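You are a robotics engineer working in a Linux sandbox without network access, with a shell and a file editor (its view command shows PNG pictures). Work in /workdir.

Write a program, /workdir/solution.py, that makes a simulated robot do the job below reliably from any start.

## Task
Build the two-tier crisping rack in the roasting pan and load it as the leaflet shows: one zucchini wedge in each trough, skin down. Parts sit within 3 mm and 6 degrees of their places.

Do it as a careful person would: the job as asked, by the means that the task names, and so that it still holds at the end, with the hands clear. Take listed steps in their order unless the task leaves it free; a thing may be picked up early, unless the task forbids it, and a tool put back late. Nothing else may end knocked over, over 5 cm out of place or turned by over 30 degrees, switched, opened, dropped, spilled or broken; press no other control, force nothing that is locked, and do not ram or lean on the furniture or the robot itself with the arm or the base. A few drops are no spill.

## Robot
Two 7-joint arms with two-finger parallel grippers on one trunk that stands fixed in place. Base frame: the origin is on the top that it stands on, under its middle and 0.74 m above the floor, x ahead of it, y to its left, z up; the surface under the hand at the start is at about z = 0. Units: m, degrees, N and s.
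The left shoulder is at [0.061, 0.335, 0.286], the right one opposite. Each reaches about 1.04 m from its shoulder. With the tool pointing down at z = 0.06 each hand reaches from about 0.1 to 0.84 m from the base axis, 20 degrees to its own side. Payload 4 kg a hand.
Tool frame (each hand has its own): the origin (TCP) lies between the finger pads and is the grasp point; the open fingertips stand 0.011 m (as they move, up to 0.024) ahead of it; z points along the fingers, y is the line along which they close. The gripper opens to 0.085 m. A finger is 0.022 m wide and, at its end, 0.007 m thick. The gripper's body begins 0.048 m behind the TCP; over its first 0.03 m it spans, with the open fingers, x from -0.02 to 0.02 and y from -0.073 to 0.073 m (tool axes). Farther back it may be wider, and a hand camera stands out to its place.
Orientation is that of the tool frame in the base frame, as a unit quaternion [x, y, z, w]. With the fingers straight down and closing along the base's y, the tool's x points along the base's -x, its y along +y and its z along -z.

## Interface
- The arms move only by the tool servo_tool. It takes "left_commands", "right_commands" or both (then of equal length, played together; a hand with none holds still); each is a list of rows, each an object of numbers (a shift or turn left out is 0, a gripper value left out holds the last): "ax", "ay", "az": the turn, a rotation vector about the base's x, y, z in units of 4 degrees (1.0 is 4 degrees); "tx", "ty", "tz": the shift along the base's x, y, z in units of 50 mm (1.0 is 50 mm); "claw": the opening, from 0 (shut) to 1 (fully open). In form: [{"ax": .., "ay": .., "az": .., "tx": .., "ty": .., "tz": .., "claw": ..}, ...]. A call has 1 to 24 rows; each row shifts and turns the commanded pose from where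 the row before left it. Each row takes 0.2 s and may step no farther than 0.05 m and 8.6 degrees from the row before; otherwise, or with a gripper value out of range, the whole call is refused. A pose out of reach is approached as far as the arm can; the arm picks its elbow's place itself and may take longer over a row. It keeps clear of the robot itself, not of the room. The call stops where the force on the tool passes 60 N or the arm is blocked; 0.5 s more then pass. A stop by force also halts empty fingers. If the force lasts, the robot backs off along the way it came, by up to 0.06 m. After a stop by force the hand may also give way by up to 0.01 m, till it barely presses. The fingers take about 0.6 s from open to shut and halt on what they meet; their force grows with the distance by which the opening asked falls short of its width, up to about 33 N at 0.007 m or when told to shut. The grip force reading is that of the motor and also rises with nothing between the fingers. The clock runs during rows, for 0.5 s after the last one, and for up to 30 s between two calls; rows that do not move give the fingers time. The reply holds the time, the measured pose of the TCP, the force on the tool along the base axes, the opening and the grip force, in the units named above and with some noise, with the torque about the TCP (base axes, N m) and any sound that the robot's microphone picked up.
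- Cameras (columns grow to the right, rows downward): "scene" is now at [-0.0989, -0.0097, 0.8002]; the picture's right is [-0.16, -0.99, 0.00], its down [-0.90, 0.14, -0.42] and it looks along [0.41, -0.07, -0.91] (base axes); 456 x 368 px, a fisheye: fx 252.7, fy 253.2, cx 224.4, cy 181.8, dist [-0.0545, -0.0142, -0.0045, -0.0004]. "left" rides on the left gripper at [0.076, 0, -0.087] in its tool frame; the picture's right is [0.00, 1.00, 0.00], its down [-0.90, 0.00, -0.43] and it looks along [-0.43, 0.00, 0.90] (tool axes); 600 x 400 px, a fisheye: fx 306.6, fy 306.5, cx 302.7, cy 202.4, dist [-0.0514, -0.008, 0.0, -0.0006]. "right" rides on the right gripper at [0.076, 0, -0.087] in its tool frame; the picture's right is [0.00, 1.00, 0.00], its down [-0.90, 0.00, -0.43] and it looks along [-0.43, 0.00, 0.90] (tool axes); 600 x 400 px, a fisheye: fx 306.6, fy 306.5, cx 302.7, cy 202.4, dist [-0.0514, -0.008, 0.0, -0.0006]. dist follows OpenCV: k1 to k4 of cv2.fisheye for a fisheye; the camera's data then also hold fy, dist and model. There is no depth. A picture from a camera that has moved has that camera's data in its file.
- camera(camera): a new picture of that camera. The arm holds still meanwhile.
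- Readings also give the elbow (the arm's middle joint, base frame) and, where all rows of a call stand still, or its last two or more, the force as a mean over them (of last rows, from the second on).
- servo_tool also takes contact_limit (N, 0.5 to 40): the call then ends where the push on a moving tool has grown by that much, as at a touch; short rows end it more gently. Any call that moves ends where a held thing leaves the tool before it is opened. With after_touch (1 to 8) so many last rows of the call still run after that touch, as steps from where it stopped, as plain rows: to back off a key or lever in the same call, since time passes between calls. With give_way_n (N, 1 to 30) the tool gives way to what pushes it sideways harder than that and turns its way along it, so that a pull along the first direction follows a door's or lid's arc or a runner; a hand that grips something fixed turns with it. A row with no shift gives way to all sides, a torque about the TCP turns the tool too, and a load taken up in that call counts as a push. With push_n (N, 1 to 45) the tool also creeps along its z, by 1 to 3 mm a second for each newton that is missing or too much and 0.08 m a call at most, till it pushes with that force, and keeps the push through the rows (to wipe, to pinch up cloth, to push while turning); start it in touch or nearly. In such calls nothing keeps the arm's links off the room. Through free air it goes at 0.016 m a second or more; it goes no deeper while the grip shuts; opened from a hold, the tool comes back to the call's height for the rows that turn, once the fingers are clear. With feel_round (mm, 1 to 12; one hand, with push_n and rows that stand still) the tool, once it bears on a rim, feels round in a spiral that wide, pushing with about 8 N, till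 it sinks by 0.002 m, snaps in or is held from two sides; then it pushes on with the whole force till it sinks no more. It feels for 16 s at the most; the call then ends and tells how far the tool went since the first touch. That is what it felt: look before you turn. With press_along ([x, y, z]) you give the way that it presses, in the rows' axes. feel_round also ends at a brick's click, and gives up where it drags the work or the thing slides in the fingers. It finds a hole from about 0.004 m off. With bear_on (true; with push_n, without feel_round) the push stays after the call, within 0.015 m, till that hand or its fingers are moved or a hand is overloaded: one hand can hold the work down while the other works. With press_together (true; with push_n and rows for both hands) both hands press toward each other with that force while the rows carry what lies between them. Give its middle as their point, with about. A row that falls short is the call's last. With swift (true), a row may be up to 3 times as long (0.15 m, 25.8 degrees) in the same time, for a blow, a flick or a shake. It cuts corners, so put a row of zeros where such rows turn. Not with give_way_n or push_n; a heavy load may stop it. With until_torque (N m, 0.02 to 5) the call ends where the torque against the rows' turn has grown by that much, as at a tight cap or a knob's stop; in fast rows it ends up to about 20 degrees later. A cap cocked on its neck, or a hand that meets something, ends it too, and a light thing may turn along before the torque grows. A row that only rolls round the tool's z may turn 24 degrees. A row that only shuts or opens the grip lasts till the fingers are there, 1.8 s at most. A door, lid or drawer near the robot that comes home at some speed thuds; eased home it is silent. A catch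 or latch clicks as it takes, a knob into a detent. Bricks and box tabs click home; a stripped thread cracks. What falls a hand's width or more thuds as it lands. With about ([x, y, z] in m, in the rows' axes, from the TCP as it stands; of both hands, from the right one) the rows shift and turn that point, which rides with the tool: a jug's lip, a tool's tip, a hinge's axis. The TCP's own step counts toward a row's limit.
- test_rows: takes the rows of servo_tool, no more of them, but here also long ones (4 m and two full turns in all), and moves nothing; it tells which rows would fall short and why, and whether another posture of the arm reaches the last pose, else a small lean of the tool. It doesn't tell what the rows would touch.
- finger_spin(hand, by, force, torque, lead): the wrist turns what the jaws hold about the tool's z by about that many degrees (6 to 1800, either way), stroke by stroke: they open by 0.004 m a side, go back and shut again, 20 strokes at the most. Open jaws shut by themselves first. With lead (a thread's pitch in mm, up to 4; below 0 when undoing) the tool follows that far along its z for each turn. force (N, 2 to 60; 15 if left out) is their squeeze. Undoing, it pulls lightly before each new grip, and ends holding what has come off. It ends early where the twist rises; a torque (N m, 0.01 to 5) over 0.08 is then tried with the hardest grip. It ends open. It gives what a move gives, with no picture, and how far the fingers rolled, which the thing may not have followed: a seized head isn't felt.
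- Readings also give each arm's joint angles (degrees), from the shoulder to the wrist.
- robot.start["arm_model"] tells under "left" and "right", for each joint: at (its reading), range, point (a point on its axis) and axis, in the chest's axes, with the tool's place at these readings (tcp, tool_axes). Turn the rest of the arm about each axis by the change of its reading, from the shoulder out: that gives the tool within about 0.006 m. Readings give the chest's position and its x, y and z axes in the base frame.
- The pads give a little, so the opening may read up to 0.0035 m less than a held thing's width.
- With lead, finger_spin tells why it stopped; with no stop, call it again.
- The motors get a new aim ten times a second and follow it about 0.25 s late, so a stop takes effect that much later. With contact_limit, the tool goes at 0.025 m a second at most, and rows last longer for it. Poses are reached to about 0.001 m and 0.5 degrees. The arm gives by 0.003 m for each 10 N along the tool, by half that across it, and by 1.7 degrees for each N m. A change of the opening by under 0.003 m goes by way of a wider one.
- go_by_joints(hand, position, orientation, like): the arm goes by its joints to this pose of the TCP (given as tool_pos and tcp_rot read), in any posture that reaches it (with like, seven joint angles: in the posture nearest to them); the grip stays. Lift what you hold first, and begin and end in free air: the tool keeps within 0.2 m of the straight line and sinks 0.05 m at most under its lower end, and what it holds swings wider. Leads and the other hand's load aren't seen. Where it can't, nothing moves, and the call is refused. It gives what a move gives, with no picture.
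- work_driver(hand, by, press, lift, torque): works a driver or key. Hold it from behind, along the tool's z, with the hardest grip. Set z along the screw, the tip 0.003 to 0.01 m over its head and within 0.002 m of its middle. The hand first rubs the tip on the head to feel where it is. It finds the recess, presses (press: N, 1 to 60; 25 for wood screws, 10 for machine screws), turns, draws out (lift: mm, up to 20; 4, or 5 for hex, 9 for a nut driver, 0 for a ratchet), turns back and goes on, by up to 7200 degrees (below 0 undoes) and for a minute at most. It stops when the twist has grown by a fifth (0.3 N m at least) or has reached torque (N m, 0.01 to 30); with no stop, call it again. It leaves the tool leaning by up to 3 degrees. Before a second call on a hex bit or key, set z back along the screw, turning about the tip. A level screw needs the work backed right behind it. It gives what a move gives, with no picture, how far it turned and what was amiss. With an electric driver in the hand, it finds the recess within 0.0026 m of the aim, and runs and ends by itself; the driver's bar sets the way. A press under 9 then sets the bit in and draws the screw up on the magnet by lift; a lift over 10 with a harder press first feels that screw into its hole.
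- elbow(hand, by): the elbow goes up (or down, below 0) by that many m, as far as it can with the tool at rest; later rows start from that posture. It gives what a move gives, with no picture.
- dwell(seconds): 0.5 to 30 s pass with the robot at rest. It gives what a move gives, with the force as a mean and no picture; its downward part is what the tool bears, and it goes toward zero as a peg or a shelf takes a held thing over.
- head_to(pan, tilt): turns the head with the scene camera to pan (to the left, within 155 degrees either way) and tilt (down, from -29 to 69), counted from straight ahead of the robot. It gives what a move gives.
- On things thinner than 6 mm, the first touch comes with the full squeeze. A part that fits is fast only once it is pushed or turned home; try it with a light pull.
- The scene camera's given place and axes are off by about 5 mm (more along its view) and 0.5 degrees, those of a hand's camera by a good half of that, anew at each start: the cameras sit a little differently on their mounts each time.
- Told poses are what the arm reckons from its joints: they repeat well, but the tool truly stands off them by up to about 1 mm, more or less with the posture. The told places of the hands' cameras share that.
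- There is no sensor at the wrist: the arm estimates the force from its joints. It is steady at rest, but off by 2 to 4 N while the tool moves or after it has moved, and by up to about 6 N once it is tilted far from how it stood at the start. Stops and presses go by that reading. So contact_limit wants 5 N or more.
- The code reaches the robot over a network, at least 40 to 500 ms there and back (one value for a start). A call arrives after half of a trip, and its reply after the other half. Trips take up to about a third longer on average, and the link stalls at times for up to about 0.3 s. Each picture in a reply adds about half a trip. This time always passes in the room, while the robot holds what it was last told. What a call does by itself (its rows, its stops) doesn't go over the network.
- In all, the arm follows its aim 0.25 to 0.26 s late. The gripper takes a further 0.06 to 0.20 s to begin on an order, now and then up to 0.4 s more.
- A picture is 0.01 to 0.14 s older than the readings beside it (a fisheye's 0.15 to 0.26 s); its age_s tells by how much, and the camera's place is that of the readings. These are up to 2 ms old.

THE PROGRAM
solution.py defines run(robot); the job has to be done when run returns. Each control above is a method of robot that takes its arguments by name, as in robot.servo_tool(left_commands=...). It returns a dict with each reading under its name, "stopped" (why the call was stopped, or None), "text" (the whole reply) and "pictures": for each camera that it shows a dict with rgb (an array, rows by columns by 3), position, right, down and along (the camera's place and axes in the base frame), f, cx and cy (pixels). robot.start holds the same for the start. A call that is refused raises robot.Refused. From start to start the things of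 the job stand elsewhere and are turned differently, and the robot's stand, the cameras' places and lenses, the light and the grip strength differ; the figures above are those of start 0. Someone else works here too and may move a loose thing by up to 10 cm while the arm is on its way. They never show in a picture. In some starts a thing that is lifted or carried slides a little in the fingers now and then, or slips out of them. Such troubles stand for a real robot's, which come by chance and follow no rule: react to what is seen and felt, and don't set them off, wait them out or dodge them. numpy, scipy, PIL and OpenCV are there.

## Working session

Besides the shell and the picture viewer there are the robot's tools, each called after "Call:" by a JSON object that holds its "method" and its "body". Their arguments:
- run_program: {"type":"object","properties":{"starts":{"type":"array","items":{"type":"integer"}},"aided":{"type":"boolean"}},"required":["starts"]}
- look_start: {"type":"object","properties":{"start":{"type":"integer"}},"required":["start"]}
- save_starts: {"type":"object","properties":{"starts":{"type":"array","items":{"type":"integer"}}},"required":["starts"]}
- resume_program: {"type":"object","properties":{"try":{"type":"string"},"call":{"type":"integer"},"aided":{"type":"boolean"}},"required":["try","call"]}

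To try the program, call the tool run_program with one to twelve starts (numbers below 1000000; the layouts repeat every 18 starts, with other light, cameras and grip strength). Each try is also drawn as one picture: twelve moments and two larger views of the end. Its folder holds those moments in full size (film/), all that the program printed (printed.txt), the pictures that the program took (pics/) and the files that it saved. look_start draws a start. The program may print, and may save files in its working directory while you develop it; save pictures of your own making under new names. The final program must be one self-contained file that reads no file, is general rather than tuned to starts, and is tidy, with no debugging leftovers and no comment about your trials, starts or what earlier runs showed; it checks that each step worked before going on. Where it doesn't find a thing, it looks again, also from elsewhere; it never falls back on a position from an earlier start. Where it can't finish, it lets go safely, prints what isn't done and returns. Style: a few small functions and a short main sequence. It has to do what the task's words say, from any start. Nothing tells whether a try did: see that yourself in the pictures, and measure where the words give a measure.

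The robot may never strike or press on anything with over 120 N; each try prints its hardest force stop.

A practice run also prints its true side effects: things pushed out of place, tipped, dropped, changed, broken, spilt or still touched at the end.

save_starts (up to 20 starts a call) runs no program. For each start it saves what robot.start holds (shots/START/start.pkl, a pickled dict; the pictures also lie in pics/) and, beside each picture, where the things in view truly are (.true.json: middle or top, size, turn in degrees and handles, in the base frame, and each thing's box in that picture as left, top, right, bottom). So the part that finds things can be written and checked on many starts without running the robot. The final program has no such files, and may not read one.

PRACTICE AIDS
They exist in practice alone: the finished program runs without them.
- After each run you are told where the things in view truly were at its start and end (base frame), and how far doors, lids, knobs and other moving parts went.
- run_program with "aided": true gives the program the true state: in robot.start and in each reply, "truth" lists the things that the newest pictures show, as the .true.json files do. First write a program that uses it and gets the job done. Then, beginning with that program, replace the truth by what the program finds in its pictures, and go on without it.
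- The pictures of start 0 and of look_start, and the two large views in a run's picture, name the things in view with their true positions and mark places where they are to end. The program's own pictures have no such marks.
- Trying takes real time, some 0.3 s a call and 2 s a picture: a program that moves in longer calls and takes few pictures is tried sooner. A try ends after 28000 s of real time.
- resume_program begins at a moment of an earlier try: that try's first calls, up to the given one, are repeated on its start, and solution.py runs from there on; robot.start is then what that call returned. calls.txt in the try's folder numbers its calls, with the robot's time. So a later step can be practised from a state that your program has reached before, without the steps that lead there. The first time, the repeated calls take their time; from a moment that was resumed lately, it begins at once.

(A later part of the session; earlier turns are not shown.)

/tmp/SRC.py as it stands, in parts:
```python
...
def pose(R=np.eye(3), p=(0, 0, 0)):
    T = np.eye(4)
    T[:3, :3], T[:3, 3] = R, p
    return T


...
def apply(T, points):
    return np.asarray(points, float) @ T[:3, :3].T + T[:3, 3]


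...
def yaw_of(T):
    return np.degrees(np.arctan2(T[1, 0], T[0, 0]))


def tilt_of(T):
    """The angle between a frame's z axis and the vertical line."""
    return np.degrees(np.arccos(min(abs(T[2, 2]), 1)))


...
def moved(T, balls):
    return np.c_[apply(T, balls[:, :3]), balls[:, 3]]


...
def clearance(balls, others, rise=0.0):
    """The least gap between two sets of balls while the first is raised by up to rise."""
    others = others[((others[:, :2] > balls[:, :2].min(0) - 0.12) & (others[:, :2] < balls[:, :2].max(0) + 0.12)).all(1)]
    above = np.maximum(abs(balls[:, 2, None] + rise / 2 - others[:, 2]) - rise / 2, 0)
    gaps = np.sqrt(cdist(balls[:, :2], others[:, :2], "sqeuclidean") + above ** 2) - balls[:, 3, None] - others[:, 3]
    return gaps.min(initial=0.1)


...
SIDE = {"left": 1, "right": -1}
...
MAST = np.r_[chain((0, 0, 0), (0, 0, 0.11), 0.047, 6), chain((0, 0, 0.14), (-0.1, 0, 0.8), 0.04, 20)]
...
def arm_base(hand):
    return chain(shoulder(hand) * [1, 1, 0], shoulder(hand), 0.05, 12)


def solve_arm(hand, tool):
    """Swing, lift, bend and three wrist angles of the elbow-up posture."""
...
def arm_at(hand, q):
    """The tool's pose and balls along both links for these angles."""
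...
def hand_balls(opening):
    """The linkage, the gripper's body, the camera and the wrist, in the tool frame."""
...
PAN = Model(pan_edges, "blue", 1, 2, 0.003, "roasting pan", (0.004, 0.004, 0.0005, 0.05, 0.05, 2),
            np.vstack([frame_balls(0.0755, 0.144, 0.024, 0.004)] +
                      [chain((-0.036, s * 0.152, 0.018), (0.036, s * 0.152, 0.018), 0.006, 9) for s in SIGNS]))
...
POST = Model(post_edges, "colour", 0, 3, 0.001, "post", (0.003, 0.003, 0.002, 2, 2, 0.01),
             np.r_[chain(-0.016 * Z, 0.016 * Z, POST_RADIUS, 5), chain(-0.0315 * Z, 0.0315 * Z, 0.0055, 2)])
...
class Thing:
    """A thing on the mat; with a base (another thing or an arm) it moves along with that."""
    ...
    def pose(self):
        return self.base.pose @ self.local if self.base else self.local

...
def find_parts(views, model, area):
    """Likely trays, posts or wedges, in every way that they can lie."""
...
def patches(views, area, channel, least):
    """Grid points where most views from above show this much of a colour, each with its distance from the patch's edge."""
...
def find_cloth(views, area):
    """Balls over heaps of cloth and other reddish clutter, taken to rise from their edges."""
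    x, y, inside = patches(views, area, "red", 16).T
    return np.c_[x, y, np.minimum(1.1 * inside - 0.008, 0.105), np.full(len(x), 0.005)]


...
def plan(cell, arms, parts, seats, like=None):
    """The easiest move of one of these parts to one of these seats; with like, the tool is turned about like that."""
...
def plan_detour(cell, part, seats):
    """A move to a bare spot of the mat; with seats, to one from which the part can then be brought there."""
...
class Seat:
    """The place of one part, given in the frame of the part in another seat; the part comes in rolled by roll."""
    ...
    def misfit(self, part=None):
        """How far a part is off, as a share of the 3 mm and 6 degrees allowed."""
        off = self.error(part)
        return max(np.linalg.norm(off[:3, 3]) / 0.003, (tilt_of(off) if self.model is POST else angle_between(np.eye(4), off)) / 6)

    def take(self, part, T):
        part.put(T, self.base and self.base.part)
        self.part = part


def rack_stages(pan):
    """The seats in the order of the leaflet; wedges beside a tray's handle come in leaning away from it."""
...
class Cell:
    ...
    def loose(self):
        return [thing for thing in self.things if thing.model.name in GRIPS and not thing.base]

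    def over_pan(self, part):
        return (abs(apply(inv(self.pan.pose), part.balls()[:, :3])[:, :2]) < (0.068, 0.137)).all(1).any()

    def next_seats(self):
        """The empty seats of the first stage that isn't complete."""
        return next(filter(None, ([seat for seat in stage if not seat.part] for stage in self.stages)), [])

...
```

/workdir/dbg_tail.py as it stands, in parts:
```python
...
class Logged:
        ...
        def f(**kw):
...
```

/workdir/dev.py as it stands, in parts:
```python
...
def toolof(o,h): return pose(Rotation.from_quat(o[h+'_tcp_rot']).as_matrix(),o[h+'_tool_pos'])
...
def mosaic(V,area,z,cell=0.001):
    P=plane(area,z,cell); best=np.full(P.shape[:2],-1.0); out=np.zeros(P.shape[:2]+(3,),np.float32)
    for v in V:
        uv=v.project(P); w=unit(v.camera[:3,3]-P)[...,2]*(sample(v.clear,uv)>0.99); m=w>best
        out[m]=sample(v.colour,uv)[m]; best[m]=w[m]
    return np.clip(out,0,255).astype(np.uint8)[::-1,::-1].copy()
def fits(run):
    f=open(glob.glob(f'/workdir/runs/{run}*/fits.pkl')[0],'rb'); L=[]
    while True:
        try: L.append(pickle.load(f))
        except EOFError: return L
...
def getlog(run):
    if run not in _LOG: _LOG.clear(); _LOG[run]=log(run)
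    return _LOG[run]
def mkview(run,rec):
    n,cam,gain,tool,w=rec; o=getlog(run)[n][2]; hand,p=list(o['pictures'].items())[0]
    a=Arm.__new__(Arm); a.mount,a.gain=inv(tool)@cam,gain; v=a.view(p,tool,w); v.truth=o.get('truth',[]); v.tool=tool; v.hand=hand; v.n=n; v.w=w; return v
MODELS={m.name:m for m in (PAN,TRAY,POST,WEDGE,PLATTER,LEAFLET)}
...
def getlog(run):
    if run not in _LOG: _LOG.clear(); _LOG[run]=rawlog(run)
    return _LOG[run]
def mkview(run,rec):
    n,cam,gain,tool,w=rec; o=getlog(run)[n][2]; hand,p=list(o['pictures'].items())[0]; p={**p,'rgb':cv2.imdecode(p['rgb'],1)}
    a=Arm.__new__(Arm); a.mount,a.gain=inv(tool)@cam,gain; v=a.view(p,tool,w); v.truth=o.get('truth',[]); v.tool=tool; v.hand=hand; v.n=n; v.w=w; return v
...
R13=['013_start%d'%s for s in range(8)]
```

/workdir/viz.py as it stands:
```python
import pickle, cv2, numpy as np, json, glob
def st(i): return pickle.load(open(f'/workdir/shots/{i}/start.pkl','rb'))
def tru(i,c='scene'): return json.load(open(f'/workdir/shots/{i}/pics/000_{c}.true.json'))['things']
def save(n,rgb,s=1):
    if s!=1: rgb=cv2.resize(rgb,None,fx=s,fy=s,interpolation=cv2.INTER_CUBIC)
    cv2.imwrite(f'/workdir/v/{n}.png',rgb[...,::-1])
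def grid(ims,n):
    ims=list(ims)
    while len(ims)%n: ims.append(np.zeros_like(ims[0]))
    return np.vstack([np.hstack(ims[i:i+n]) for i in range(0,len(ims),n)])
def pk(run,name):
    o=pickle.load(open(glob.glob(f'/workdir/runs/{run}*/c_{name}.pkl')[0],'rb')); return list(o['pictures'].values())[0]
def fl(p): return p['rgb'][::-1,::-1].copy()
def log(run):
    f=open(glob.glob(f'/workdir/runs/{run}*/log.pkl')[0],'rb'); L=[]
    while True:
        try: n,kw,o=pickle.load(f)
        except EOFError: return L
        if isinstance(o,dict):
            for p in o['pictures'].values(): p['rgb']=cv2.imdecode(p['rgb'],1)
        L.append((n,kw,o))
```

```bash
cd /workdir; awk '$1>=325 && $1<=480' runs/013_start3/notes.txt | cut -c1-170 | head -60; echo; awk '$1>=490 && $1<=730' runs/013_start4/notes.txt | cut -c1-170 | head -70
```

```text
325   601   fit post held 1 0.66 OK [1.1, 0.1, 0.2] [0.1, -0.0, 0.0] err [-0.5, 0.6, -0.6] tilt 0/0
325   601   fit tray  1 0.92 OK [-0.1, 0.3, 0.1] [0.0, 0.0, 0.1] err [0.3, 0.4, 0.4] tilt 0/0
328   605   fit post held 1 0.72 OK [1.5, 0.0, 0.2] [0.1, -1.9, -0.0] err [0.4, -0.8, -0.7] tilt 2/0
328   605   fit tray  2 0.85 OK [0.1, -0.2, -0.3] [0.1, -0.1, 0.0] err [0.4, 0.2, 0.1] tilt 0/0
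331   612   lower gap 0.3 touch xy [-0.3, 0.5] [0.3, -0.9, 3.9]
332   613   grip 0.027 -> 0.0276 0.0
336   619   fit tray  1 0.87 OK [0.1, 1.8, 0.3] [-0.0, -0.0, -0.4] err [-0.5, 0.1, 0.4] tilt 0/0
336   619   fit post  1 0.88 OK [0.4, 0.3, 0.2] [0.2, -0.2, 0.0] err [0.1, 0.6, 0.2] tilt 0/0
336   619 SEATED post misfit 0.16 [0.4, 0.3, 0.2] [0.2, -0.2, 0.0]
336   619 PICK post left cost 0.1 [0.346, -0.199, 0.049] yaw -90 lean 0 off 0 -> post [0.048, -0.12]
341   628   fit post  1 0.72 OK [-13.1, -1.0, -0.0] [0.1, -0.5, -0.0] err [71.3, -159.4, 6.6] tilt 6/0
342   631   grip 0.028 -> 0.0285 0.1
345   634   fit post  2 0.59 OK [-0.1, 0.7, 0.1] [-0.0, -0.7, 0.0] err [71.2, -158.7, 6.6] tilt 5/0
348   642   lower gap -1.9  xy [-0.0, 0.3] [-0.8, -1.1, 3.0]
349   644   grip 0.000 -> 0.0000 24.4
349   644 TROUBLE the post slipped in the fingers
350   645   grip 0.006 -> 0.0059 0.1
409   743 found ro0.78 pl0.76 le0.86 tr0.87 we0.86 we0.81 we0.88 we0.86 po0.88 tr0.71 we0.93 we0.90 we0.90 we0.65 po0.82 po0.77 poL0.65
417   776   fit roasting pan  2 0.81 OK [-0.7, -0.8, 0.1] [0.0, 0.0, 0.1] err [-0.2, 0.8, -1.0] tilt 0/0
417   776   fit tray  2 0.87 OK [0.5, 0.8, 0.4] [-0.1, 0.0, -0.1] err [-0.3, -0.1, 0.3] tilt 0/0
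417   776  insp lower tray misfit 1.17 [0.9, 3.1, 1.4] [0.0, -0.1, -0.3]
417   776   fit wedge  2 0.89 OK [-0.1, -0.0, 0.4] [-0.3, 0.0, 0.1] err [1.1, 0.7, 1.2] tilt 2/0
417   776  insp wedge on the lower tray misfit 0.33 [-0.3, 0.3, 0.9] [-1.9, 0.3, 0.1]
417   776   fit wedge  2 0.84 OK [-0.3, -0.2, 0.2] [1.2, -0.0, -0.1] err [0.5, -0.6, 0.8] tilt 2/0
417   776  insp wedge on the lower tray misfit 0.40 [-0.6, 0.2, 0.4] [2.4, 0.1, 0.1]
417   776   fit wedge  2 0.90 OK [0.2, 0.1, 0.1] [0.8, -0.1, 0.0] err [0.5, 0.5, 0.5] tilt 0/0
417   776  insp wedge on the lower tray misfit 0.47 [-0.5, -1.3, 0.3] [0.3, -0.1, 0.1]
417   776   fit wedge  2 0.90 OK [0.1, -0.2, -0.0] [-0.4, 0.1, 0.0] err [1.6, -0.1, 0.3] tilt 1/0
417   776  insp wedge on the lower tray misfit 0.29 [-0.9, 0.2, -0.1] [0.4, 0.3, -0.3]
417   776   fit post  2 0.72 OK [-0.1, 0.2, -0.1] [-0.5, 0.5, -0.0] err [0.0, 0.7, 0.3] tilt 0/0
417   776  insp post misfit 0.17 [0.3, 0.4, 0.1] [-0.2, 0.3, -0.0]
417   776 TROUBLE no post can be taken

490   858   fit post  1 0.84 OK [0.7, 0.6, -0.4] [0.4, -0.0, 0.0] err [0.0, -0.8, -1.4] tilt 0/0
491   860   grip 0.028 -> 0.0280 0.1
494   863   fit post  2 0.68 OK [0.2, 0.1, -0.0] [0.2, 0.2, 0.0] err [0.2, -0.7, -1.4] tilt 0/0
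497   871   lower gap -1.7  xy [0.8, 1.1] [-0.7, -0.2, 2.9]
498   872   grip 0.000 -> 0.0184 26.6
502   878   fit post held 1 0.59 OK [-0.1, -0.1, 1.3] [0.1, -0.3, 0.0] err [-0.5, -0.8, 13.8] tilt 0/1
502   878   fit tray  1 0.90 OK [-0.3, 0.0, 0.0] [-0.0, 0.0, 0.2] err [-0.2, -0.5, -0.4] tilt 0/0
505   882   fit post held 1 0.66 OK [0.5, 0.5, -1.8] [-0.8, -3.0, -0.0] err [-1.2, -0.4, 11.6] tilt 3/1
505   882   fit tray  2 0.68 OK [0.1, 0.1, -0.0] [-0.0, -0.0, -0.1] err [-0.1, -0.3, -0.5] tilt 0/0
507   886   lower gap 12.9 touch xy [0.3, 0.7] [0.1, -0.6, 4.8]
511   890   fit post held 1 0.69 OK [1.0, 0.1, -0.1] [-0.3, -2.4, -0.0] err [-1.4, 1.4, 12.0] tilt 3/2
511   890   fit tray  2 0.69 OK [0.2, -0.5, 0.5] [-0.1, -0.1, 0.6] err [-1.0, 0.2, 0.0] tilt 1/0
513   895   lower gap 12.2 touch xy [-0.3, 1.0] [-2.2, 2.3, 3.1]
517   899   fit post held 1 0.76 OK [0.5, 0.0, 0.3] [-0.2, -14.5, -0.0] err [-0.6, 2.3, 12.2] tilt 14/5
517   899   fit tray  2 0.70 OK [-0.6, -2.7, 0.1] [-0.0, 0.0, 0.5] err [-0.5, 0.5, 0.1] tilt 1/0
519   904   lower gap 27.5 touch xy [0.3, 0.1] [-1.6, 0.7, 0.9]
520   906 TROUBLE the post would not go into its place
521   907 PUTBACK
525   916   lower gap 10.9 touch xy [0.3, -0.2] [-2.5, 1.1, 3.6]
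526   918   grip 0.024 -> 0.0244 0.1
591  1018 found ro0.72 pl0.64 le0.80 tr0.70 we0.83 we0.81 we0.88 we0.90 tr0.67 we0.95 we0.94 we0.93 we0.85 po0.84 po0.76 po0.75 poL0.72
600  1047   fit roasting pan  2 0.75 OK [1.0, 4.4, -0.2] [0.0, -0.0, 0.2] err [0.2, 1.0, -0.6] tilt 0/0
600  1047   fit tray  2 0.88 OK [0.8, -0.3, -0.7] [0.1, 0.0, -0.3] err [0.2, 0.2, -0.3] tilt 0/0
600  1047  insp lower tray misfit 1.30 [0.2, -3.9, 0.2] [-0.2, -0.5, 1.1]
600  1047   fit wedge  2 0.80 OK [-0.2, 0.0, 0.0] [0.4, -0.1, 0.0] err [1.3, -0.0, 0.2] tilt 1/0
600  1047  insp wedge on the lower tray misfit 0.62 [-1.8, -0.3, 0.4] [-0.6, 0.6, 0.1]
600  1047   fit wedge  2 0.80 OK [0.0, -0.1, -0.0] [0.1, -0.1, -0.0] err [1.4, 0.4, 0.1] tilt 1/0
600  1047  insp wedge on the lower tray misfit 0.48 [0.9, -1.0, 0.5] [-0.7, -0.1, -0.2]
600  1047   fit wedge  2 0.87 OK [-0.3, -0.1, -0.1] [0.8, -0.1, 0.2] err [1.7, 0.2, 0.3] tilt 0/0
600  1047  insp wedge on the lower tray misfit 0.28 [0.7, -0.1, 0.4] [-0.3, 0.5, -0.2]
600  1047   fit wedge  2 0.91 OK [-0.1, -0.1, -0.0] [0.1, 0.1, 0.1] err [1.3, -0.5, -0.9] tilt 1/0
600  1047  insp wedge on the lower tray misfit 0.24 [-0.3, 0.6, -0.2] [1.0, 0.2, -0.6]
600  1047 SHOVE tray right seated open 0.022 [0.31, 0.272, 0.004] [-0.1, 3.9, 0.0] -1
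606  1060   fit post  1 0.96 OK [1.6, 0.5, -0.2] [-0.8, -0.5, -0.0] err [0.1, -0.4, -0.8] tilt 1/0
606  1060   fit tray  1 0.91 OK [0.2, -0.4, 0.4] [-0.0, 0.2, 0.1] err [0.5, -0.2, 0.0] tilt 0/0
607  1063   grip 0.022 -> 0.0216 0.0
610  1066   fit tray  2 0.87 OK [0.1, 0.1, 0.2] [0.1, 0.2, 0.0] err [0.6, -0.1, 0.3] tilt 0/0
613  1072   lower gap -1.0  xy [-0.6, 0.1] [-1.0, -1.3, 1.4]
614  1073   grip 0.000 -> 0.0120 26.6
616  1077   grip 0.018 -> 0.0184 0.1
620  1082   fit tray  1 0.92 OK [0.5, -0.4, -0.3] [-0.1, 0.1, 0.5] err [0.1, -0.5, -0.0] tilt 0/0
630  1101   fit roasting pan  2 0.72 OK [-0.3, -0.0, -0.0] [0.0, 0.0, 0.1] err [-0.1, 1.0, -0.6] tilt 0/0
630  1101   fit tray  2 0.90 OK [0.3, 0.4, -0.3] [0.1, -0.2, -0.3] err [0.0, -0.2, -0.3] tilt 0/0
630  1101  insp lower tray misfit 0.39 [1.1, -0.2, 0.3] [-0.1, -0.1, 0.4]
630  1101   fit wedge  2 0.77 OK [0.2, -0.1, 0.3] [0.1, -0.1, -0.1] err [1.9, 0.5, 0.5] tilt 1/0
630  1101  insp wedge on the lower tray misfit 0.58 [-1.5, -0.4, 0.7] [-0.5, 0.5, 0.0]
630  1101   fit wedge  2 0.83 OK [-0.3, -0.1, 0.2] [1.1, -0.1, 0.0] err [0.3, -0.4, 0.3] tilt 0/0
630  1101  insp wedge on the lower tray misfit 0.49 [0.6, -1.1, 0.7] [0.3, -0.2, -0.2]
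630  1101   fit wedge  2 0.87 OK [0.1, 0.1, 0.1] [0.1, -0.1, -0.2] err [1.6, 0.8, 0.3] tilt 0/0
630  1101  insp wedge on the lower tray misfit 0.31 [0.8, -0.1, 0.4] [-0.2, 0.4, -0.4]
630  1101   fit wedge  2 0.94 OK [-0.1, -0.3, 0.0] [-1.1, 0.1, 0.1] err [1.0, 0.1, -0.7] tilt 0/0
630  1101  insp wedge on the lower tray misfit 0.18 [-0.4, 0.3, -0.2] [-0.1, 0.2, -0.5]
630  1101 PICK post right cost 0.1 [0.121, 0.08, 0.036] yaw 60 lean 0 off 0 -> post [-0.048, -0.12]
636  1114   fit post  1 0.86 OK [1.0, 1.3, -0.8] [-0.6, 0.0, -0.0] err [0.9, -0.2, 0.9] tilt 1/0
636  1114   fit post  1 0.71 OK [1.6, 0.5, -0.3] [-0.0, 0.2, 0.0] err [0.1, -0.6, -1.5] tilt 0/0
637  1117   grip 0.028 -> 0.0276 0.2
640  1120   fit post  2 0.75 OK [-0.1, 0.1, 0.5] [0.2, -0.0, 0.0] err [-0.0, -0.5, -1.0] tilt 0/0
643  1127   lower gap -2.2  xy [-0.1, 0.2] [-2.1, -0.1, 2.1]
644  1129   grip 0.000 -> 0.0188 26.3
648  1136   fit post held 1 0.69 OK [0.6, 0.2, 1.2] [-0.2, -0.1, -0.0] err [0.4, 0.8, -0.4] tilt 0/0
648  1136   fit tray  1 0.89 OK [-0.7, -0.1, 0.1] [-0.0, -0.0, 0.2] err [-0.7, -0.3, -0.2] tilt 0/0
651  1140   fit post held 1 0.80 OK [0.2, 0.0, 0.3] [0.1, 0.1, 0.0] err [0.1, 0.7, 0.1] tilt 0/0
651  1140   fit tray  2 0.73 OK [-0.0, 0.1, 0.0] [-0.0, 0.0, -0.0] err [-0.7, -0.1, -0.2] tilt 0/0
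654  1146   lower gap 0.2 touch xy [-0.4, 0.4] [-1.3, -0.3, 3.3]
655  1148   grip 0.027 -> 0.0276 0.1
659  1153   fit tray  1 0.75 OK [0.1, -0.1, 0.2] [-0.1, -0.1, -0.0] err [-0.7, -0.2, 0.0] tilt 0/0
659  1153   fit post  1 0.81 OK [0.1, 0.1, -0.1] [0.0, -0.4, -0.0] err [0.7, 0.4, 0.3] tilt 1/0
659  1153 SEATED post misfit 0.06 [0.1, 0.1, -0.1] [0.0, -0.4, -0.0]
659  1153 PICK post right cost 0.2 [0.404, 0.228, 0.036] yaw 0 lean 0 off 0 -> post [0.048, -0.12]
664  1164   fit post  1 0.90 OK [-0.7, -0.1, 0.2] [-0.2, -0.3, -0.0] err [-0.5, -0.5, -0.6] tilt 0/0
```

```bash
cd /workdir; cat >> dev.py <<'EOF'
class FA:
    def __init__(s,h): s.hand=h
def blank():
    c=Cell.__new__(Cell); c.arms=[FA(h) for h in SIDE]; c.failed_picks=[]; c.doubts=[]; c.tours=0
    root=Seat(PAN,'pan'); c.pan=root.part=Thing(PAN,np.eye(4)); c.stages=rack_stages(root); c.seats=sum(c.stages,[]); c.things=[]; return c
def recell(run,n,views=False):
    "the cell as it was known at the last record up to call n"
    F=[f for f in fits(run) if f['n']<=n]; sv=[f for f in F if f['name']=='survey'][-1]; c=blank()
    c.right_edge,c.left_edge=sv['edges']; V=[mkview(run,r) for r in sv['views']]
    area=[(0.03,c.right_edge+0.02),(0.6,c.left_edge-0.02)]
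    c.cloth,c.bare=find_cloth(V,area),patches(V,area,'blue',10)
    th=F[-1]['things']; c.pan.local=th[0][1]; c.things=[c.pan]+[Thing(MODELS[n],T) for n,T,b in th[1:]]
    for seat in c.seats:
        for t,(n,T,b) in zip(c.things,th):
            if b and seat.base.part and not seat.part and t.model is seat.model and not t.base and seat.misfit(t)<3.5: seat.take(t,T)
    return (c,V) if views else c
EOF
cat > t42.py <<'EOF'
from dev import *
for run,n in (('013_start3',417),):
    c=recell(run,n)
    for t in c.things: print(t.model.name,t.pose[:3,3].round(3),round(tilt_of(t.pose)),round(yaw_of(t.pose)),bool(t.base))
    seats=c.next_seats(); print([s.offset[:2,3] for s in seats])
    for p in c.loose():
        if p.model is POST:
            print(p.pose[:3,3],c.over_pan(p),plan(c,c.arms,[p],seats).cost,plan_detour(c,p,seats).cost)
    print([ (p.model.name,p.pose[:3,3]) for p in c.loose() if c.over_pan(p)])
EOF
python3 t42.py; grep -n "TROUBLE\|found\|PICK post" runs/013_start4/notes.txt | cut -c1-190 | tail -22
```

```text
roasting pan [ 0.31   0.076 -0.001] 0 0 False
platter [0.335 0.373 0.001] 0 -2 False
leaflet [0.515 0.098 0.001] 0 1 False
tray [0.311 0.079 0.004] 0 0 True
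wedge [0.31  0.043 0.013] 2 0 True
wedge [0.31  0.115 0.012] 2 0 True
wedge [ 0.31  -0.009  0.012] 0 0 True
wedge [0.311 0.166 0.012] 1 -1 True
post [ 0.262 -0.04   0.043] 0 0 True
tray [ 0.279 -0.25   0.01 ] 0 0 False
wedge [0.427 0.287 0.013] 4 13 False
wedge [ 0.493  0.446 -0.   ] 1 75 False
wedge [0.156 0.424 0.   ] 2 83 False
wedge [0.269 0.508 0.   ] 1 -2 False
post [ 0.18  -0.097  0.036] 1 0 False
post [ 0.165 -0.304  0.036] 0 0 False
post [0.311 0.016 0.019] 88 -7 False
[array([-0.048,  0.12 ]), array([ 0.048, -0.12 ]), array([0.048, 0.12 ])]
[ 0.1797 -0.0971  0.0362] False 0.14239216676629357 0.13082810239365583
[ 0.1653 -0.3045  0.0361] False 0.45318230823551925 0.5972492736230275
[0.3106 0.016  0.0187] True inf inf
[('post', array([0.3106, 0.016 , 0.0187]))]
1: 60   106 found ro0.00 pl0.48 le0.90 tr0.67 tr0.67 we0.95 we0.94 we0.93 we0.92 we0.87 we0.87 we0.87 we0.81 po0.88 po0.80 po0.80 po0.76
265:484   845 PICK post right cost 0.1 [0.18, 0.192, 0.036] yaw 90 lean 0 off 0 -> post [-0.048, -0.12]
282:520   906 TROUBLE the post would not go into its place
286:591  1018 found ro0.72 pl0.64 le0.80 tr0.70 we0.83 we0.81 we0.88 we0.90 tr0.67 we0.95 we0.94 we0.93 we0.85 po0.84 po0.76 po0.75 poL0.72
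318:630  1101 PICK post right cost 0.1 [0.121, 0.08, 0.036] yaw 60 lean 0 off 0 -> post [-0.048, -0.12]
334:659  1153 PICK post right cost 0.2 [0.404, 0.228, 0.036] yaw 0 lean 0 off 0 -> post [0.048, -0.12]
349:688  1205 PICK post left cost 0.4 [0.105, -0.023, 0.038] yaw -30 lean 15 off -4 -> post [0.048, 0.12]
364:718  1263 PICK post right cost 7.4 [0.183, 0.195, 0.01] yaw 89 lean 58 off 1 -> post [-0.048, 0.12]
365:721  1271 REFUSED go_by_joints it found no way there; nothing moved
366:723  1279 TROUBLE the right hand did not get there: it fell short
367:795  1385 found ro0.72 pl0.58 le0.75 tr0.60 we0.77 we0.83 we0.87 we0.94 po0.81 po0.75 po0.78 tr0.73 we0.95 we0.93 we0.89 we0.86 poL0.66
411:835  1471 TROUBLE no post can be taken
412:895  1575 found ro0.69 pl0.56 le0.71 tr0.87 we0.84 we0.81 we0.86 we0.90 po0.74 po0.77 po0.85 tr0.62 we0.96 we0.91 we0.91 we0.82 po0.69
430:904  1605 TROUBLE no post can be taken
431:970  1712 found ro0.71 pl0.61 le0.82 tr0.79 we0.83 we0.82 we0.86 we0.90 po0.70 po0.75 po0.86 tr0.70 we0.95 we0.94 we0.94 we0.85 poL0.75
449:979  1743 PICK post right cost 7.6 [0.183, 0.194, 0.01] yaw 89 lean 58 off 1 -> post [-0.048, 0.12]
450:982  1750 REFUSED go_by_joints it found no way there; nothing moved
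451:984  1758 TROUBLE the right hand did not get there: it fell short
452:1056  1864 found ro0.71 pl0.61 le0.85 tr0.78 we0.79 we0.78 we0.82 we0.91 po0.65 po0.78 po0.90 tr0.72 we0.94 we0.94 we0.90 we0.86 poL0.69
470:1065  1895 PICK post right cost 2.2 [0.183, 0.194, 0.006] yaw 91 lean 90 off 6 -> spare spot [0.1420000000000001, 0.17600000000000127]
480:1091  1942 PICK post right cost 5.1 [0.142, 0.176, 0.01] yaw -60 lean 58 off 1 -> post [-0.048, 0.12]
```

```bash
cd /workdir; cat > t43.py <<'EOF'
from dev import *
import collections
def surveys(runs):
    for run in runs:
        for f in fits(run):
            if f['name']=='survey': yield run,f
def truth_of(V):
    d={}
    for v in V:
        for t in v.truth: d[(t['name'],)+tuple(np.round(np.array(t['centre'])*250))]=t
    return list(d.values())
TN={'tray':('trough tray',0.024),'post':('rack post',0),'wedge':('zucchini wedge',0.0145),'roasting pan':('roasting pan',0.012)}
def near(tr,name,T):
    n,c=TN[name]; p=apply(T,Z*c); ts=[t for t in tr if t['name']==n]
    return min(np.linalg.norm(p-t['centre']) for t in ts) if ts else 9
if __name__=='__main__':
  for run,f in surveys(['013_start3']):
    V=[mkview(run,r) for r in f['views']]; tr=truth_of(V)
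    area=[(0.03,f['edges'][0]+0.02),(0.6,f['edges'][1]-0.02)]
    print(run,f['n'],[(t['centre'],t['tilt']) for t in tr if t['name']=='rack post'])
    t0=time.time()
    for p in sorted(find_parts(V,POST,area),key=lambda p:-p.share)[:12]: print('  ',p.pose[:3,3].round(3),round(tilt_of(p.pose)),'%.2f'%p.share,'err %.0f'%(1000*near(tr,'post',p.pose)))
    print(time.time()-t0)
    cv2.imwrite('v/a.png',mosaic(V,[(0.05,-0.5),(0.52,0.2)],0.01,0.0008)[...,::-1]); break
EOF
python3 t43.py
```

```text
013_start3 60 [([0.098, -0.145, 0.037], 0), ([0.166, -0.305, 0.037], 0), ([0.147, -0.396, 0.009], 90), ([0.18, -0.098, 0.037], 0)]
   [ 0.097 -0.144  0.036] 0 0.86 err 2
   [ 0.165 -0.304  0.037] 1 0.80 err 1
   [ 0.179 -0.097  0.036] 1 0.77 err 2
   [0.253 0.486 0.009] 89 0.60 err 589
   [ 0.359 -0.156  0.028] 89 0.59 err 188
   [ 0.555 -0.055  0.049] 6 0.57 err 378
   [ 0.346 -0.2    0.049] 3 0.55 err 195
   [0.157 0.439 0.014] 89 0.54 err 538
   [ 0.146 -0.394  0.007] 89 0.54 err 2
   [ 0.347 -0.322  0.05 ] 3 0.54 err 182
   [0.151 0.409 0.011] 89 0.53 err 508
   [ 0.355 -0.337  0.037] 89 0.53 err 192
4.579079866409302
```

View /workdir/v/a.png

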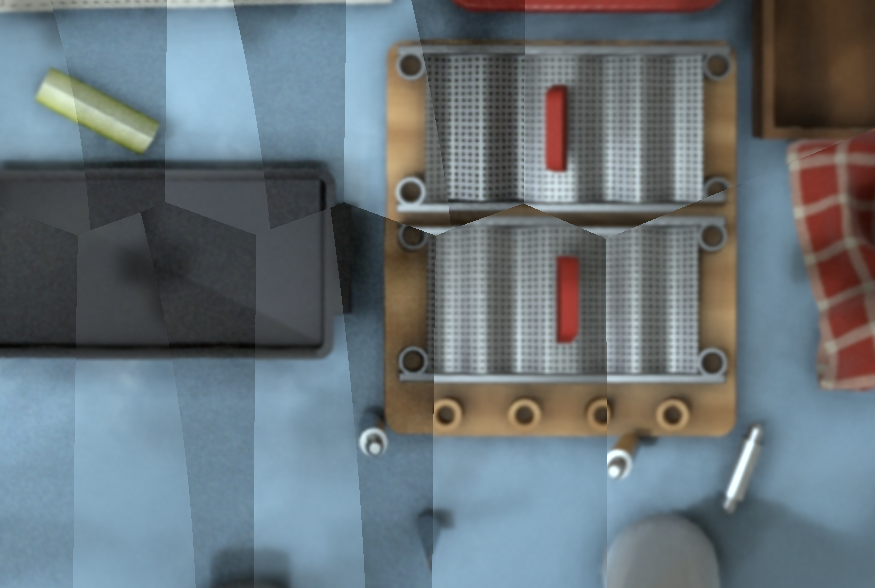

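```bash
cd /workdir; cat > t44.py <<'EOF'
from dev import *
for run,ns in (('013_start4',(720,721,722,723)),('013_start7',(394,395,396,397))):
    L=getlog(run)
    for n in ns:
        name,kw,o=L[n]
        if name=='go_by_joints': print(n,kw['hand'],np.round(kw['position'],3),np.round(kw['like']), Rotation.from_quat(kw['orientation']).as_matrix()[:,2].round(2), o if isinstance(o,str) else '')
        if isinstance(o,dict): print(n,name,o['stopped'],o['right_tool_pos'],o['right_joint angles'],o['right_elbow'],'L',o['left_tool_pos'],o['left_elbow'], [l for l in o['text'].split('\n') if not l.split(':')[0] in o][:2])
EOF
python3 t44.py; grep -n "TROUBLE\|PICK\|SHOVE" runs/013_start7/notes.txt | cut -c1-150 | sed -n 5,40p
```

```text
720 left [0.27 0.6  0.33] [-52.   5.   0.  97.   0.  78.  52.] [ 0.  0. -1.] 
720 go_by_joints None [0.2697, -0.2662, 0.3294] [17.6, -12.4, 0.7, 113.0, 0.2, 79.3, -16.9] [-0.0248, -0.3632, 0.697] L [0.2695, 0.6005, 0.3301] [0.0779, 0.3598, 0.705] []
721 right [0.174 0.193 0.23 ] [ 80.  65.   0.  19.   6. 127.  11.] [-0.   -0.52 -0.85] it found no way there; nothing moved
722 servo_tool None [0.2915, 0.1062, 0.2555] [57.8, 47.7, -17.6, 49.9, 14.5, 107.8, -3.1] [0.2301, -0.0711, 0.5699] L [0.2695, 0.6004, 0.3299] [0.0779, 0.3598, 0.705] []
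723 servo_tool None [0.2291, 0.1639, 0.2407] [74.9, 56.8, 4.4, 33.7, 2.4, 117.5, 9.5] [0.1569, 0.009, 0.516] L [0.2696, 0.6004, 0.3298] [0.0779, 0.3598, 0.705] []
394 servo_tool None [0.27, -0.4504, 0.3297] [-29.1, -8.9, 0.8, 110.4, 0.1, 78.7, 29.9] [0.0001, -0.3032, 0.7019] L [0.2527, -0.0503, 0.2299] [0.164, 0.141, 0.647] []
395 left [ 0.185 -0.385  0.23 ] [79. 52.  0. 40. -3. 73. 12.] [-0.   -0.26 -0.97] it found no way there; nothing moved
396 servo_tool None [0.27, -0.4504, 0.3297] [-29.1, -8.9, 0.8, 110.4, 0.1, 78.7, 29.9] [-0.0, -0.303, 0.7009] L [0.1843, -0.3857, 0.2299] [0.141, 0.0061, 0.5409] []
397 servo_tool None [0.2701, -0.4504, 0.3297] [-29.1, -8.9, 0.8, 110.4, 0.1, 78.7, 29.9] [-0.0002, -0.3029, 0.7022] L [0.1845, -0.3853, 0.2302] [0.1419, 0.007, 0.5421] []
60:184   320 PICK wedge right cost 3.0 [0.118, 0.22, 0.002] yaw -65 lean 0 off 0 -> wedge on the lower tray [0.0, 0.036]
74:213   373 PICK wedge right cost 3.3 [0.222, 0.3, 0.013] yaw 40 lean 7 off 10 -> wedge on the lower tray [0.0, -0.036]
101:252   448 SHOVE tray right seated open 0.022 [0.295, 0.07, 0.004] [0.4, 3.1, 0.0] 0
120:280   486 SHOVE wedge right seated open 0.023 [0.291, 0.163, 0.012] [0.0, 0.0, 0.0] 0
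139:308   525 SHOVE wedge right seated open 0.023 [0.299, -0.014, 0.011] [0.0, 0.0, 0.0] 0
158:336   564 PICK post left cost 0.1 [0.181, -0.102, 0.034] yaw -60 lean 0 off 0 -> post [0.048, -0.12]
174:365   619 PICK post left cost 0.3 [0.109, -0.052, 0.035] yaw -60 lean 15 off -4 -> post [-0.048, -0.12]
189:393   664 PICK post left cost 0.8 [0.185, -0.409, 0.035] yaw -90 lean 15 off 4 -> post [0.048, 0.12]
206:423   716 PICK post left cost 1.4 [0.145, -0.346, 0.035] yaw 30 lean 30 off -7 -> post [-0.048, 0.12]
240:461   789 PICK tray left cost 0.1 [0.279, -0.248, 0.012] yaw -0 lean 0 off 0 -> upper tray [0.0, 0.0]
257:498   846 PICK wedge right cost 1.7 [0.467, 0.268, -0.0] yaw 89 lean 0 off -30 -> wedge on the upper tray [0.0, -0.087]
272:527   901 PICK wedge right cost 4.5 [0.161, 0.415, 0.001] yaw 100 lean 21 off 18 -> wedge on the upper tray [0.0, 0.087]
274:531   921 TROUBLE the right hand did not get there: it fell short
281:605  1050 SHOVE wedge left loose open 0.016 [0.372, 0.515, 0.001] [0.0, 12.0, 0.0] 0
290:624  1094 PICK wedge left cost 1.6 [0.37, 0.527, 0.0] yaw 10 lean 7 off 20 -> wedge on the upper tray [0.0, 0.087]
305:652  1139 PICK wedge right cost 6.8 [0.161, 0.415, 0.001] yaw 100 lean 21 off 18 -> wedge on the upper tray [0.0, 0.036]
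307:657  1164 TROUBLE the right hand did not get there: it fell short
316:737  1298 SHOVE wedge right seated open 0.023 [0.292, 0.162, 0.074] [0.0, 0.0, 0.0] 0
331:764  1333 PICK wedge right cost 7.1 [0.16, 0.415, -0.001] yaw 99 lean 21 off 28 -> wedge on the upper tray [0.0, 0.036]
333:767  1351 TROUBLE the right hand did not get there: it fell short
342:835  1472 SHOVE wedge left loose open 0.016 [0.388, 0.395, 0.006] [0.0, -6.0, 0.0] 0
351:854  1516 PICK wedge left cost 6.1 [0.381, 0.397, 0.005] yaw 95 lean 14 off 31 -> wedge on the upper tray [0.0, 0.036]
356:866  1543 TROUBLE the fingers landed on something beside the wedge
365:940  1674 PICK wedge left cost 5.3 [0.382, 0.394, 0.006] yaw 95 lean 7 off 10 -> wedge on the upper tray [0.0, 0.036]
380:968  1736 PICK wedge right cost 8.1 [0.16, 0.414, 0.0] yaw 100 lean 21 off 28 -> wedge on the upper tray [0.0, -0.036]
382:973  1761 TROUBLE the right hand did not get there: it fell short
393:1053  1890 SHOVE tray right seated open 0.022 [0.295, 0.07, 0.066] [0.2, 2.8, 0.0] 0
410:1080  1926 PICK wedge right cost 7.4 [0.161, 0.415, -0.0] yaw 100 lean 21 off 18 -> wedge on the upper tray [0.0, -0.036]
412:1083  1940 TROUBLE the right hand did not get there: it fell short
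423:1151  2060 SHOVE tray right seated open 0.022 [0.295, 0.071, 0.066] [-0.1, 2.3, 0.0] 0
440:1178  2096 SHOVE tray right seated open 0.022 [0.295, 0.071, 0.066] [-0.2, 2.8, 0.0] 0
457:1205  2132 PICK wedge right cost 6.6 [0.16, 0.415, -0.0] yaw 99 lean 14 off 19 -> wedge on the upper tray [0.0, -0.036]
484:1242  2202 SHOVE wedge right seated open 0.000 [0.3, -0.017, 0.074] [-5.7, 0.0, 0.0] 0
```

```bash
cd /workdir; awk '$1>=455 && $1<=490' runs/013_start2/notes.txt | cut -c1-150; awk '$1>=895 && $1<=910' runs/013_start2/notes.txt | cut -c1-150;  awk '$1>=850 && $1<=867' runs/013_start7/notes.txt | cut -c1-150; awk '$1>=570 && $1<=592' runs/013_start1/notes.txt | cut -c1-150
```

```text
455   720   fit tray  1 0.77 OK [1.6, -0.0, 0.5] [0.0, -0.1, 0.0] err [1.2, 0.9, 0.0] tilt 0/0
456   722   grip 0.022 -> 0.0221 0.1
459   725   fit tray  2 0.63 OK [-0.2, -0.4, 0.1] [-0.1, -0.2, 0.0] err [0.9, 0.6, 0.1] tilt 0/0
462   731   lower gap -2.1  xy [0.1, 0.2] [0.6, -1.3, 1.3]
463   732   grip 0.000 -> 0.0119 37.1
467   740   fit tray held 1 0.56 OK [-0.4, 0.2, -0.1] [0.3, 0.1, 0.2] err [0.5, 0.2, 0.5] tilt 0/0
467   740   fit roasting pan  1 0.72 OK [-3.0, -1.3, -0.1] [-0.0, -0.0, 2.2] err [-3.2, 0.5, -0.2] tilt 0/0
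470   743   fit tray held 1 0.56 OK [-0.1, 0.1, 0.0] [-0.0, 0.0, 0.0] err [0.1, -0.4, 0.5] tilt 0/0
470   743   fit roasting pan  2 0.89 OK [-4.1, -0.7, -0.0] [-0.0, 0.0, -2.1] err [-7.2, -0.6, -0.2] tilt 0/0
472   746   lower gap 14.2 touch xy [-0.2, 0.1] [1.9, 0.2, 1.8]
476   750   fit tray held 1 0.55 OK [-0.1, 0.0, -0.0] [-0.0, -0.0, 0.0] err [-0.2, -0.1, -0.0] tilt 0/0
476   750   fit roasting pan  2 0.61 OK [-0.2, -0.4, 0.0] [0.0, 0.0, 0.0] err [-7.4, -1.0, -0.2] tilt 0/0
478   753   lower gap 14.5 touch xy [-0.1, -0.5] [1.8, 1.6, 0.7]
482   756   fit tray held 1 0.57 OK [0.1, 0.0, 0.0] [0.0, -0.2, 0.0] err [0.6, -0.1, -0.3] tilt 0/0
482   756   fit roasting pan  2 0.87 OK [-0.0, -0.0, 0.0] [-0.0, -0.0, -0.1] err [-7.4, -1.0, -0.2] tilt 0/0
484   759   lower gap 14.2 touch xy [0.1, 0.4] [2.6, 1.9, 3.1]
485   760 TROUBLE the tray would not go into its place
486   761 PUTBACK
896  1399   fit tray  1 0.65 OK [-0.1, 1.1, -0.2] [0.1, 0.0, 0.1] err [-0.0, -0.5, -0.1] tilt 0/0
896  1399   fit wedge  1 0.91 OK [-0.3, 0.8, -0.0] [-1.3, -0.1, -0.3] err [0.8, 0.6, -0.2] tilt 1/2
896  1399 SEATED wedge on the upper tray misfit 0.26 [-0.3, 0.8, -0.0] [-1.3, -0.1, -0.3]
896  1399 PICK wedge left cost 4.1 [0.251, 0.019, 0.008] yaw -110 lean 7 off 20 -> wedge on the upper tray [0.0, 0.036]
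902  1414   fit platter  1 0.97 OK [-2.4, -1.3, 0.2] [0.0, 0.0, -0.0] 
902  1414   fit wedge  1 0.85 OK [-1.4, -0.3, -0.9] [0.8, 1.2, 0.2] err [-0.2, 0.4, -1.3] tilt 24/24
906  1419   fit wedge  2 0.81 OK [-0.6, 0.7, 1.8] [1.9, -1.2, 0.0] err [0.0, -0.5, 0.4] tilt 26/24
909  1425   lower gap 4.5 touch xy [0.6, -0.3] [0.1, -0.4, 0.6]
909  1425 TROUBLE the fingers landed on something beside the wedge
850  1511   grip 0.016 -> 0.0169 1.5
854  1516   fit wedge  1 0.94 OK [0.5, 0.6, -0.2] [-0.5, -0.4, 0.7] err [-0.4, 0.6, -0.6] tilt 2/0
854  1516 PICK wedge left cost 6.1 [0.381, 0.397, 0.005] yaw 95 lean 14 off 31 -> wedge on the upper tray [0.0, 0.036]
859  1532   fit platter  1 0.97 OK [-0.5, -0.4, 0.5] [-0.0, 0.0, 0.1] 
859  1532   fit wedge  1 0.99 OK [-0.2, -1.0, -0.1] [-0.2, 0.2, -0.0] err [-1.3, 0.6, -0.6] tilt 2/0
863  1537   fit wedge  2 0.94 OK [0.1, 1.0, -0.0] [0.6, -0.1, 0.1] err [-0.5, 0.7, -0.7] tilt 2/0
866  1543   lower gap 6.2 touch xy [0.7, 0.2] [0.2, 0.6, 2.3]
866  1543 TROUBLE the fingers landed on something beside the wedge
573   829   fit tray  1 0.54 OK [-0.3, 0.9, -0.1] [-0.1, -0.1, -0.1] err [0.0, 0.6, -1.2] tilt 0/0
573   829   fit wedge  1 0.91 OK [1.2, 0.8, -0.2] [-1.9, -0.1, -0.3] err [0.5, 0.8, -1.2] tilt 2/0
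573   829 SEATED wedge on the upper tray misfit 0.49 [1.2, 0.8, -0.2] [-1.9, -0.1, -0.3]
573   829 SHOVE wedge left loose open 0.016 [0.228, 0.407, -0.002] [0.0, 19.0, 0.0] 0
578   840   fit platter  1 0.98 OK [-1.3, -0.8, 0.0] [0.0, -0.0, -0.1] 
578   840   fit wedge  1 0.85 OK [0.5, -2.7, -1.9] [0.0, 1.3, -1.3] err [-0.3, 3.4, -4.5] tilt 19/0
579   842   grip 0.016 -> 0.0159 0.0
582   845   fit wedge  2 0.61 OK [0.2, 0.0, 1.0] [2.1, -0.8, -0.2] err [-0.3, 3.2, -3.4] tilt 17/0
585   850   lower gap 0.3  xy [0.6, -0.1] [-1.1, -0.2, 3.7]
586   851   grip 0.016 -> 0.0167 0.3
588   854   grip 0.016 -> 0.0175 2.8
589   856 STOP servo_tool stopped in row 3 (left hand): the held thing left the tool; the commanded pose is now the measured one
589   856 TROUBLE the left hand did not get there: stopped in row 3 (left hand): the held thing left the tool; the commanded pose is now the measured 
590   857   grip 0.022 -> 0.0219 0.0
```

```bash
cd /workdir; cat > t44.py <<'EOF'
from dev import *
for run,ns in (('013_start7',(528,529,530,531,1206,1207,1208,1209,1210,1211,1212)),):
    L=getlog(run)
    for n in ns:
        name,kw,o=L[n]
        if name=='go_by_joints': print(n,kw['hand'],np.round(kw['position'],3),np.round(kw['like']), Rotation.from_quat(kw['orientation']).as_matrix()[:,2].round(2), o if isinstance(o,str) else '')
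        if isinstance(o,dict) and 'right_tool_pos' in o: print(n,name,o['stopped'],o['right_tool_pos'],o['right_joint angles'],o['right_elbow'],'L',o['left_tool_pos'],o['left_elbow'])
print(L[531][2]['text'][:900])
# model gaps at all refused / accepted go poses
def gap(hand,T,other):
    o='left' if hand=='right' else 'right'
    body=np.r_[moved(T,hand_balls(0.085)),arm_at(hand,solve_arm(hand,T))[1]]
    return clearance(body,arm_base(o)),clearance(body,np.r_[moved(other,hand_balls(0.085)),arm_at(o,solve_arm(o,other))[1]]),clearance(body,MAST)
out=[]
for run in R13:
    L=getlog(run); last=None
    for n,(name,kw,o) in enumerate(L):
        if name=='go_by_joints':
            T=pose(Rotation.from_quat(kw['orientation']).as_matrix(),kw['position']); h=kw['hand']
            g=gap(h,T,toolof(last,'left' if h=='right' else 'right'))
            if min(g)<0.06 or isinstance(o,str): out.append((min(g),run[-1],n,h,np.round(g,3).tolist(),isinstance(o,str)))
        if isinstance(o,dict) and 'left_tool_pos' in o: last=o
for o in sorted(out): print(o[1:])
EOF
python3 t44.py
```

```text
528 servo_tool None [0.2698, -0.0142, 0.2313] [69.9, 13.6, 18.7, 106.4, -7.1, 59.8, -45.8] [0.1, -0.237, 0.6944] L [0.2699, 0.5999, 0.33] [0.0779, 0.3592, 0.7049]
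529 right [0.165 0.397 0.23 ] [79. 50.  0. 48. -9. 64. 24.] [-0.07  0.35 -0.94] it found no way there; nothing moved
530 servo_tool None [0.1938, 0.359, 0.2296] [73.6, 45.9, -5.1, 54.7, -3.8, 62.4, 13.3] [0.15, -0.042, 0.5789] L [0.2698, 0.5999, 0.33] [0.0779, 0.3592, 0.7049]
531 servo_tool None [0.194, 0.3589, 0.2301] [73.6, 45.8, -5.1, 54.7, -3.8, 62.4, 13.3] [0.1498, -0.043, 0.58] L [0.2699, 0.5999, 0.33] [0.0779, 0.3592, 0.7049]
1206 right [0.167 0.4   0.23 ] [79. 59.  0. 26. -7. 83. 21.] [-0.08  0.23 -0.97] 
1206 go_by_joints None [0.1673, 0.4006, 0.2297] [78.2, 59.2, -1.3, 25.6, -6.2, 83.4, 20.7] [0.139, 0.0232, 0.5008] L [0.2698, 0.5999, 0.3302] [0.079, 0.3581, 0.7048]
1207 servo_tool None [0.1674, 0.4006, 0.2301] [78.2, 59.1, -1.3, 25.7, -6.2, 83.3, 20.7] [0.139, 0.0221, 0.5019] L [0.2699, 0.5999, 0.3302] [0.079, 0.3581, 0.7048]
1208 dwell None [0.1674, 0.4006, 0.23] [78.2, 59.1, -1.3, 25.7, -6.2, 83.3, 20.7] [0.139, 0.0221, 0.5019] L [0.2699, 0.5999, 0.3302] [0.079, 0.3581, 0.7048]
1210 servo_tool None [0.1673, 0.4006, 0.23] [78.1, 59.2, -1.4, 25.7, -6.2, 83.3, 21.2] [0.1398, 0.022, 0.502] L [0.2698, 0.5999, 0.3302] [0.079, 0.3581, 0.7048]
1211 servo_tool None [0.157, 0.431, 0.0805] [79.2, 67.9, -2.1, 34.1, -5.9, 65.2, 21.6] [0.1389, 0.052, 0.444] L [0.2698, 0.5999, 0.3302] [0.079, 0.3581, 0.7048]
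1212 dwell None [0.1576, 0.4306, 0.0803] [79.1, 67.8, -2.1, 34.3, -5.9, 65.1, 21.6] [0.1392, 0.0513, 0.4449] L [0.2698, 0.5999, 0.3302] [0.079, 0.3581, 0.7048]
t: 921.4
left_tool_pos: [0.2699, 0.5999, 0.33]
left_tcp_rot: [1.0, 0.0, 0.002, 0.001]
left_contact_force: [1.8, 2.5, -0.7]
left_ft_torque: [-0.4, 0.12, 0.08]
left_grip_width: 0.0853
left_grasp_force: 0.1
left_joint angles: [-49.7, 4.6, 3.2, 97.5, -0.5, 77.9, 52.9]
left_elbow: [0.0779, 0.3592, 0.7049]
right_tool_pos: [0.194, 0.3589, 0.2301]
right_tcp_rot: [0.706, 0.69, 0.093, -0.132]
right_contact_force: [2.9, 1.8, 2.4]
right_ft_torque: [-0.39, 0.56, 0.13]
right_grip_width: 0.0853
right_grasp_force: 0.1
right_joint angles: [73.6, 45.8, -5.1, 54.7, -3.8, 62.4, 13.3]
right_elbow: [0.1498, -0.043, 0.58]
right hand out of reach, approached as far as the arm can: row 1 (row 1: the arm would meet the other arm; short by 0.016 m and 4.0 degrees)
right joints allow a turn about the tool's z of: [210.0, -70.0]
chest position: [-0.0001, -0.0, 0.2859]
chest axes: [[1.0, 0.0, 0.0], [0.0, 1.0, 0.0], [
('7', 529, 'right', [-0.004, -0.006, 0.088], True)
('7', 971, 'right', [-0.004, -0.005, 0.087], True)
('4', 721, 'right', [0.024, -0.005, 0.058], True)
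('7', 655, 'right', [-0.003, -0.004, 0.088], True)
('7', 1081, 'right', [-0.002, -0.004, 0.087], True)
('7', 765, 'right', [0.001, -0.004, 0.072], True)
('4', 982, 'right', [0.024, -0.003, 0.059], True)
('7', 1206, 'right', [0.004, -0.001, 0.074], False)
('7', 186, 'right', [0.02, 0.008, 0.09], False)
('7', 395, 'left', [0.009, 0.009, 0.081], True)
('6', 329, 'left', [0.018, 0.017, 0.088], False)
('6', 151, 'right', [0.02, 0.018, 0.1], False)
('0', 550, 'right', [0.038, 0.027, 0.1], False)
('2', 1109, 'right', [0.044, 0.028, 0.099], False)
('5', 428, 'left', [0.037, 0.031, 0.074], False)
('0', 331, 'left', [0.045, 0.032, 0.095], False)
('6', 357, 'left', [0.048, 0.033, 0.1], False)
('3', 310, 'left', [0.05, 0.033, 0.065], False)
('6', 301, 'left', [0.047, 0.033, 0.091], False)
('1', 432, 'left', [0.078, 0.034, 0.075], False)
('4', 1068, 'right', [0.067, 0.034, 0.1], False)
('4', 487, 'right', [0.07, 0.041, 0.1], False)
('1', 280, 'left', [0.055, 0.041, 0.071], False)
('2', 203, 'left', [0.043, 0.045, 0.063], False)
('0', 275, 'left', [0.059, 0.043, 0.1], False)
('2', 386, 'left', [0.047, 0.044, 0.1], False)
('1', 252, 'left', [0.048, 0.044, 0.1], False)
('7', 425, 'left', [0.059, 0.045, 0.1], False)
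('6', 548, 'right', [0.1, 0.1, 0.045], False)
('7', 215, 'right', [0.056, 0.048, 0.1], False)
('1', 156, 'right', [0.1, 0.1, 0.052], False)
('0', 360, 'left', [0.066, 0.052, 0.1], False)
('1', 308, 'left', [0.1, 0.1, 0.054], False)
('0', 152, 'right', [0.067, 0.055, 0.1], False)
```

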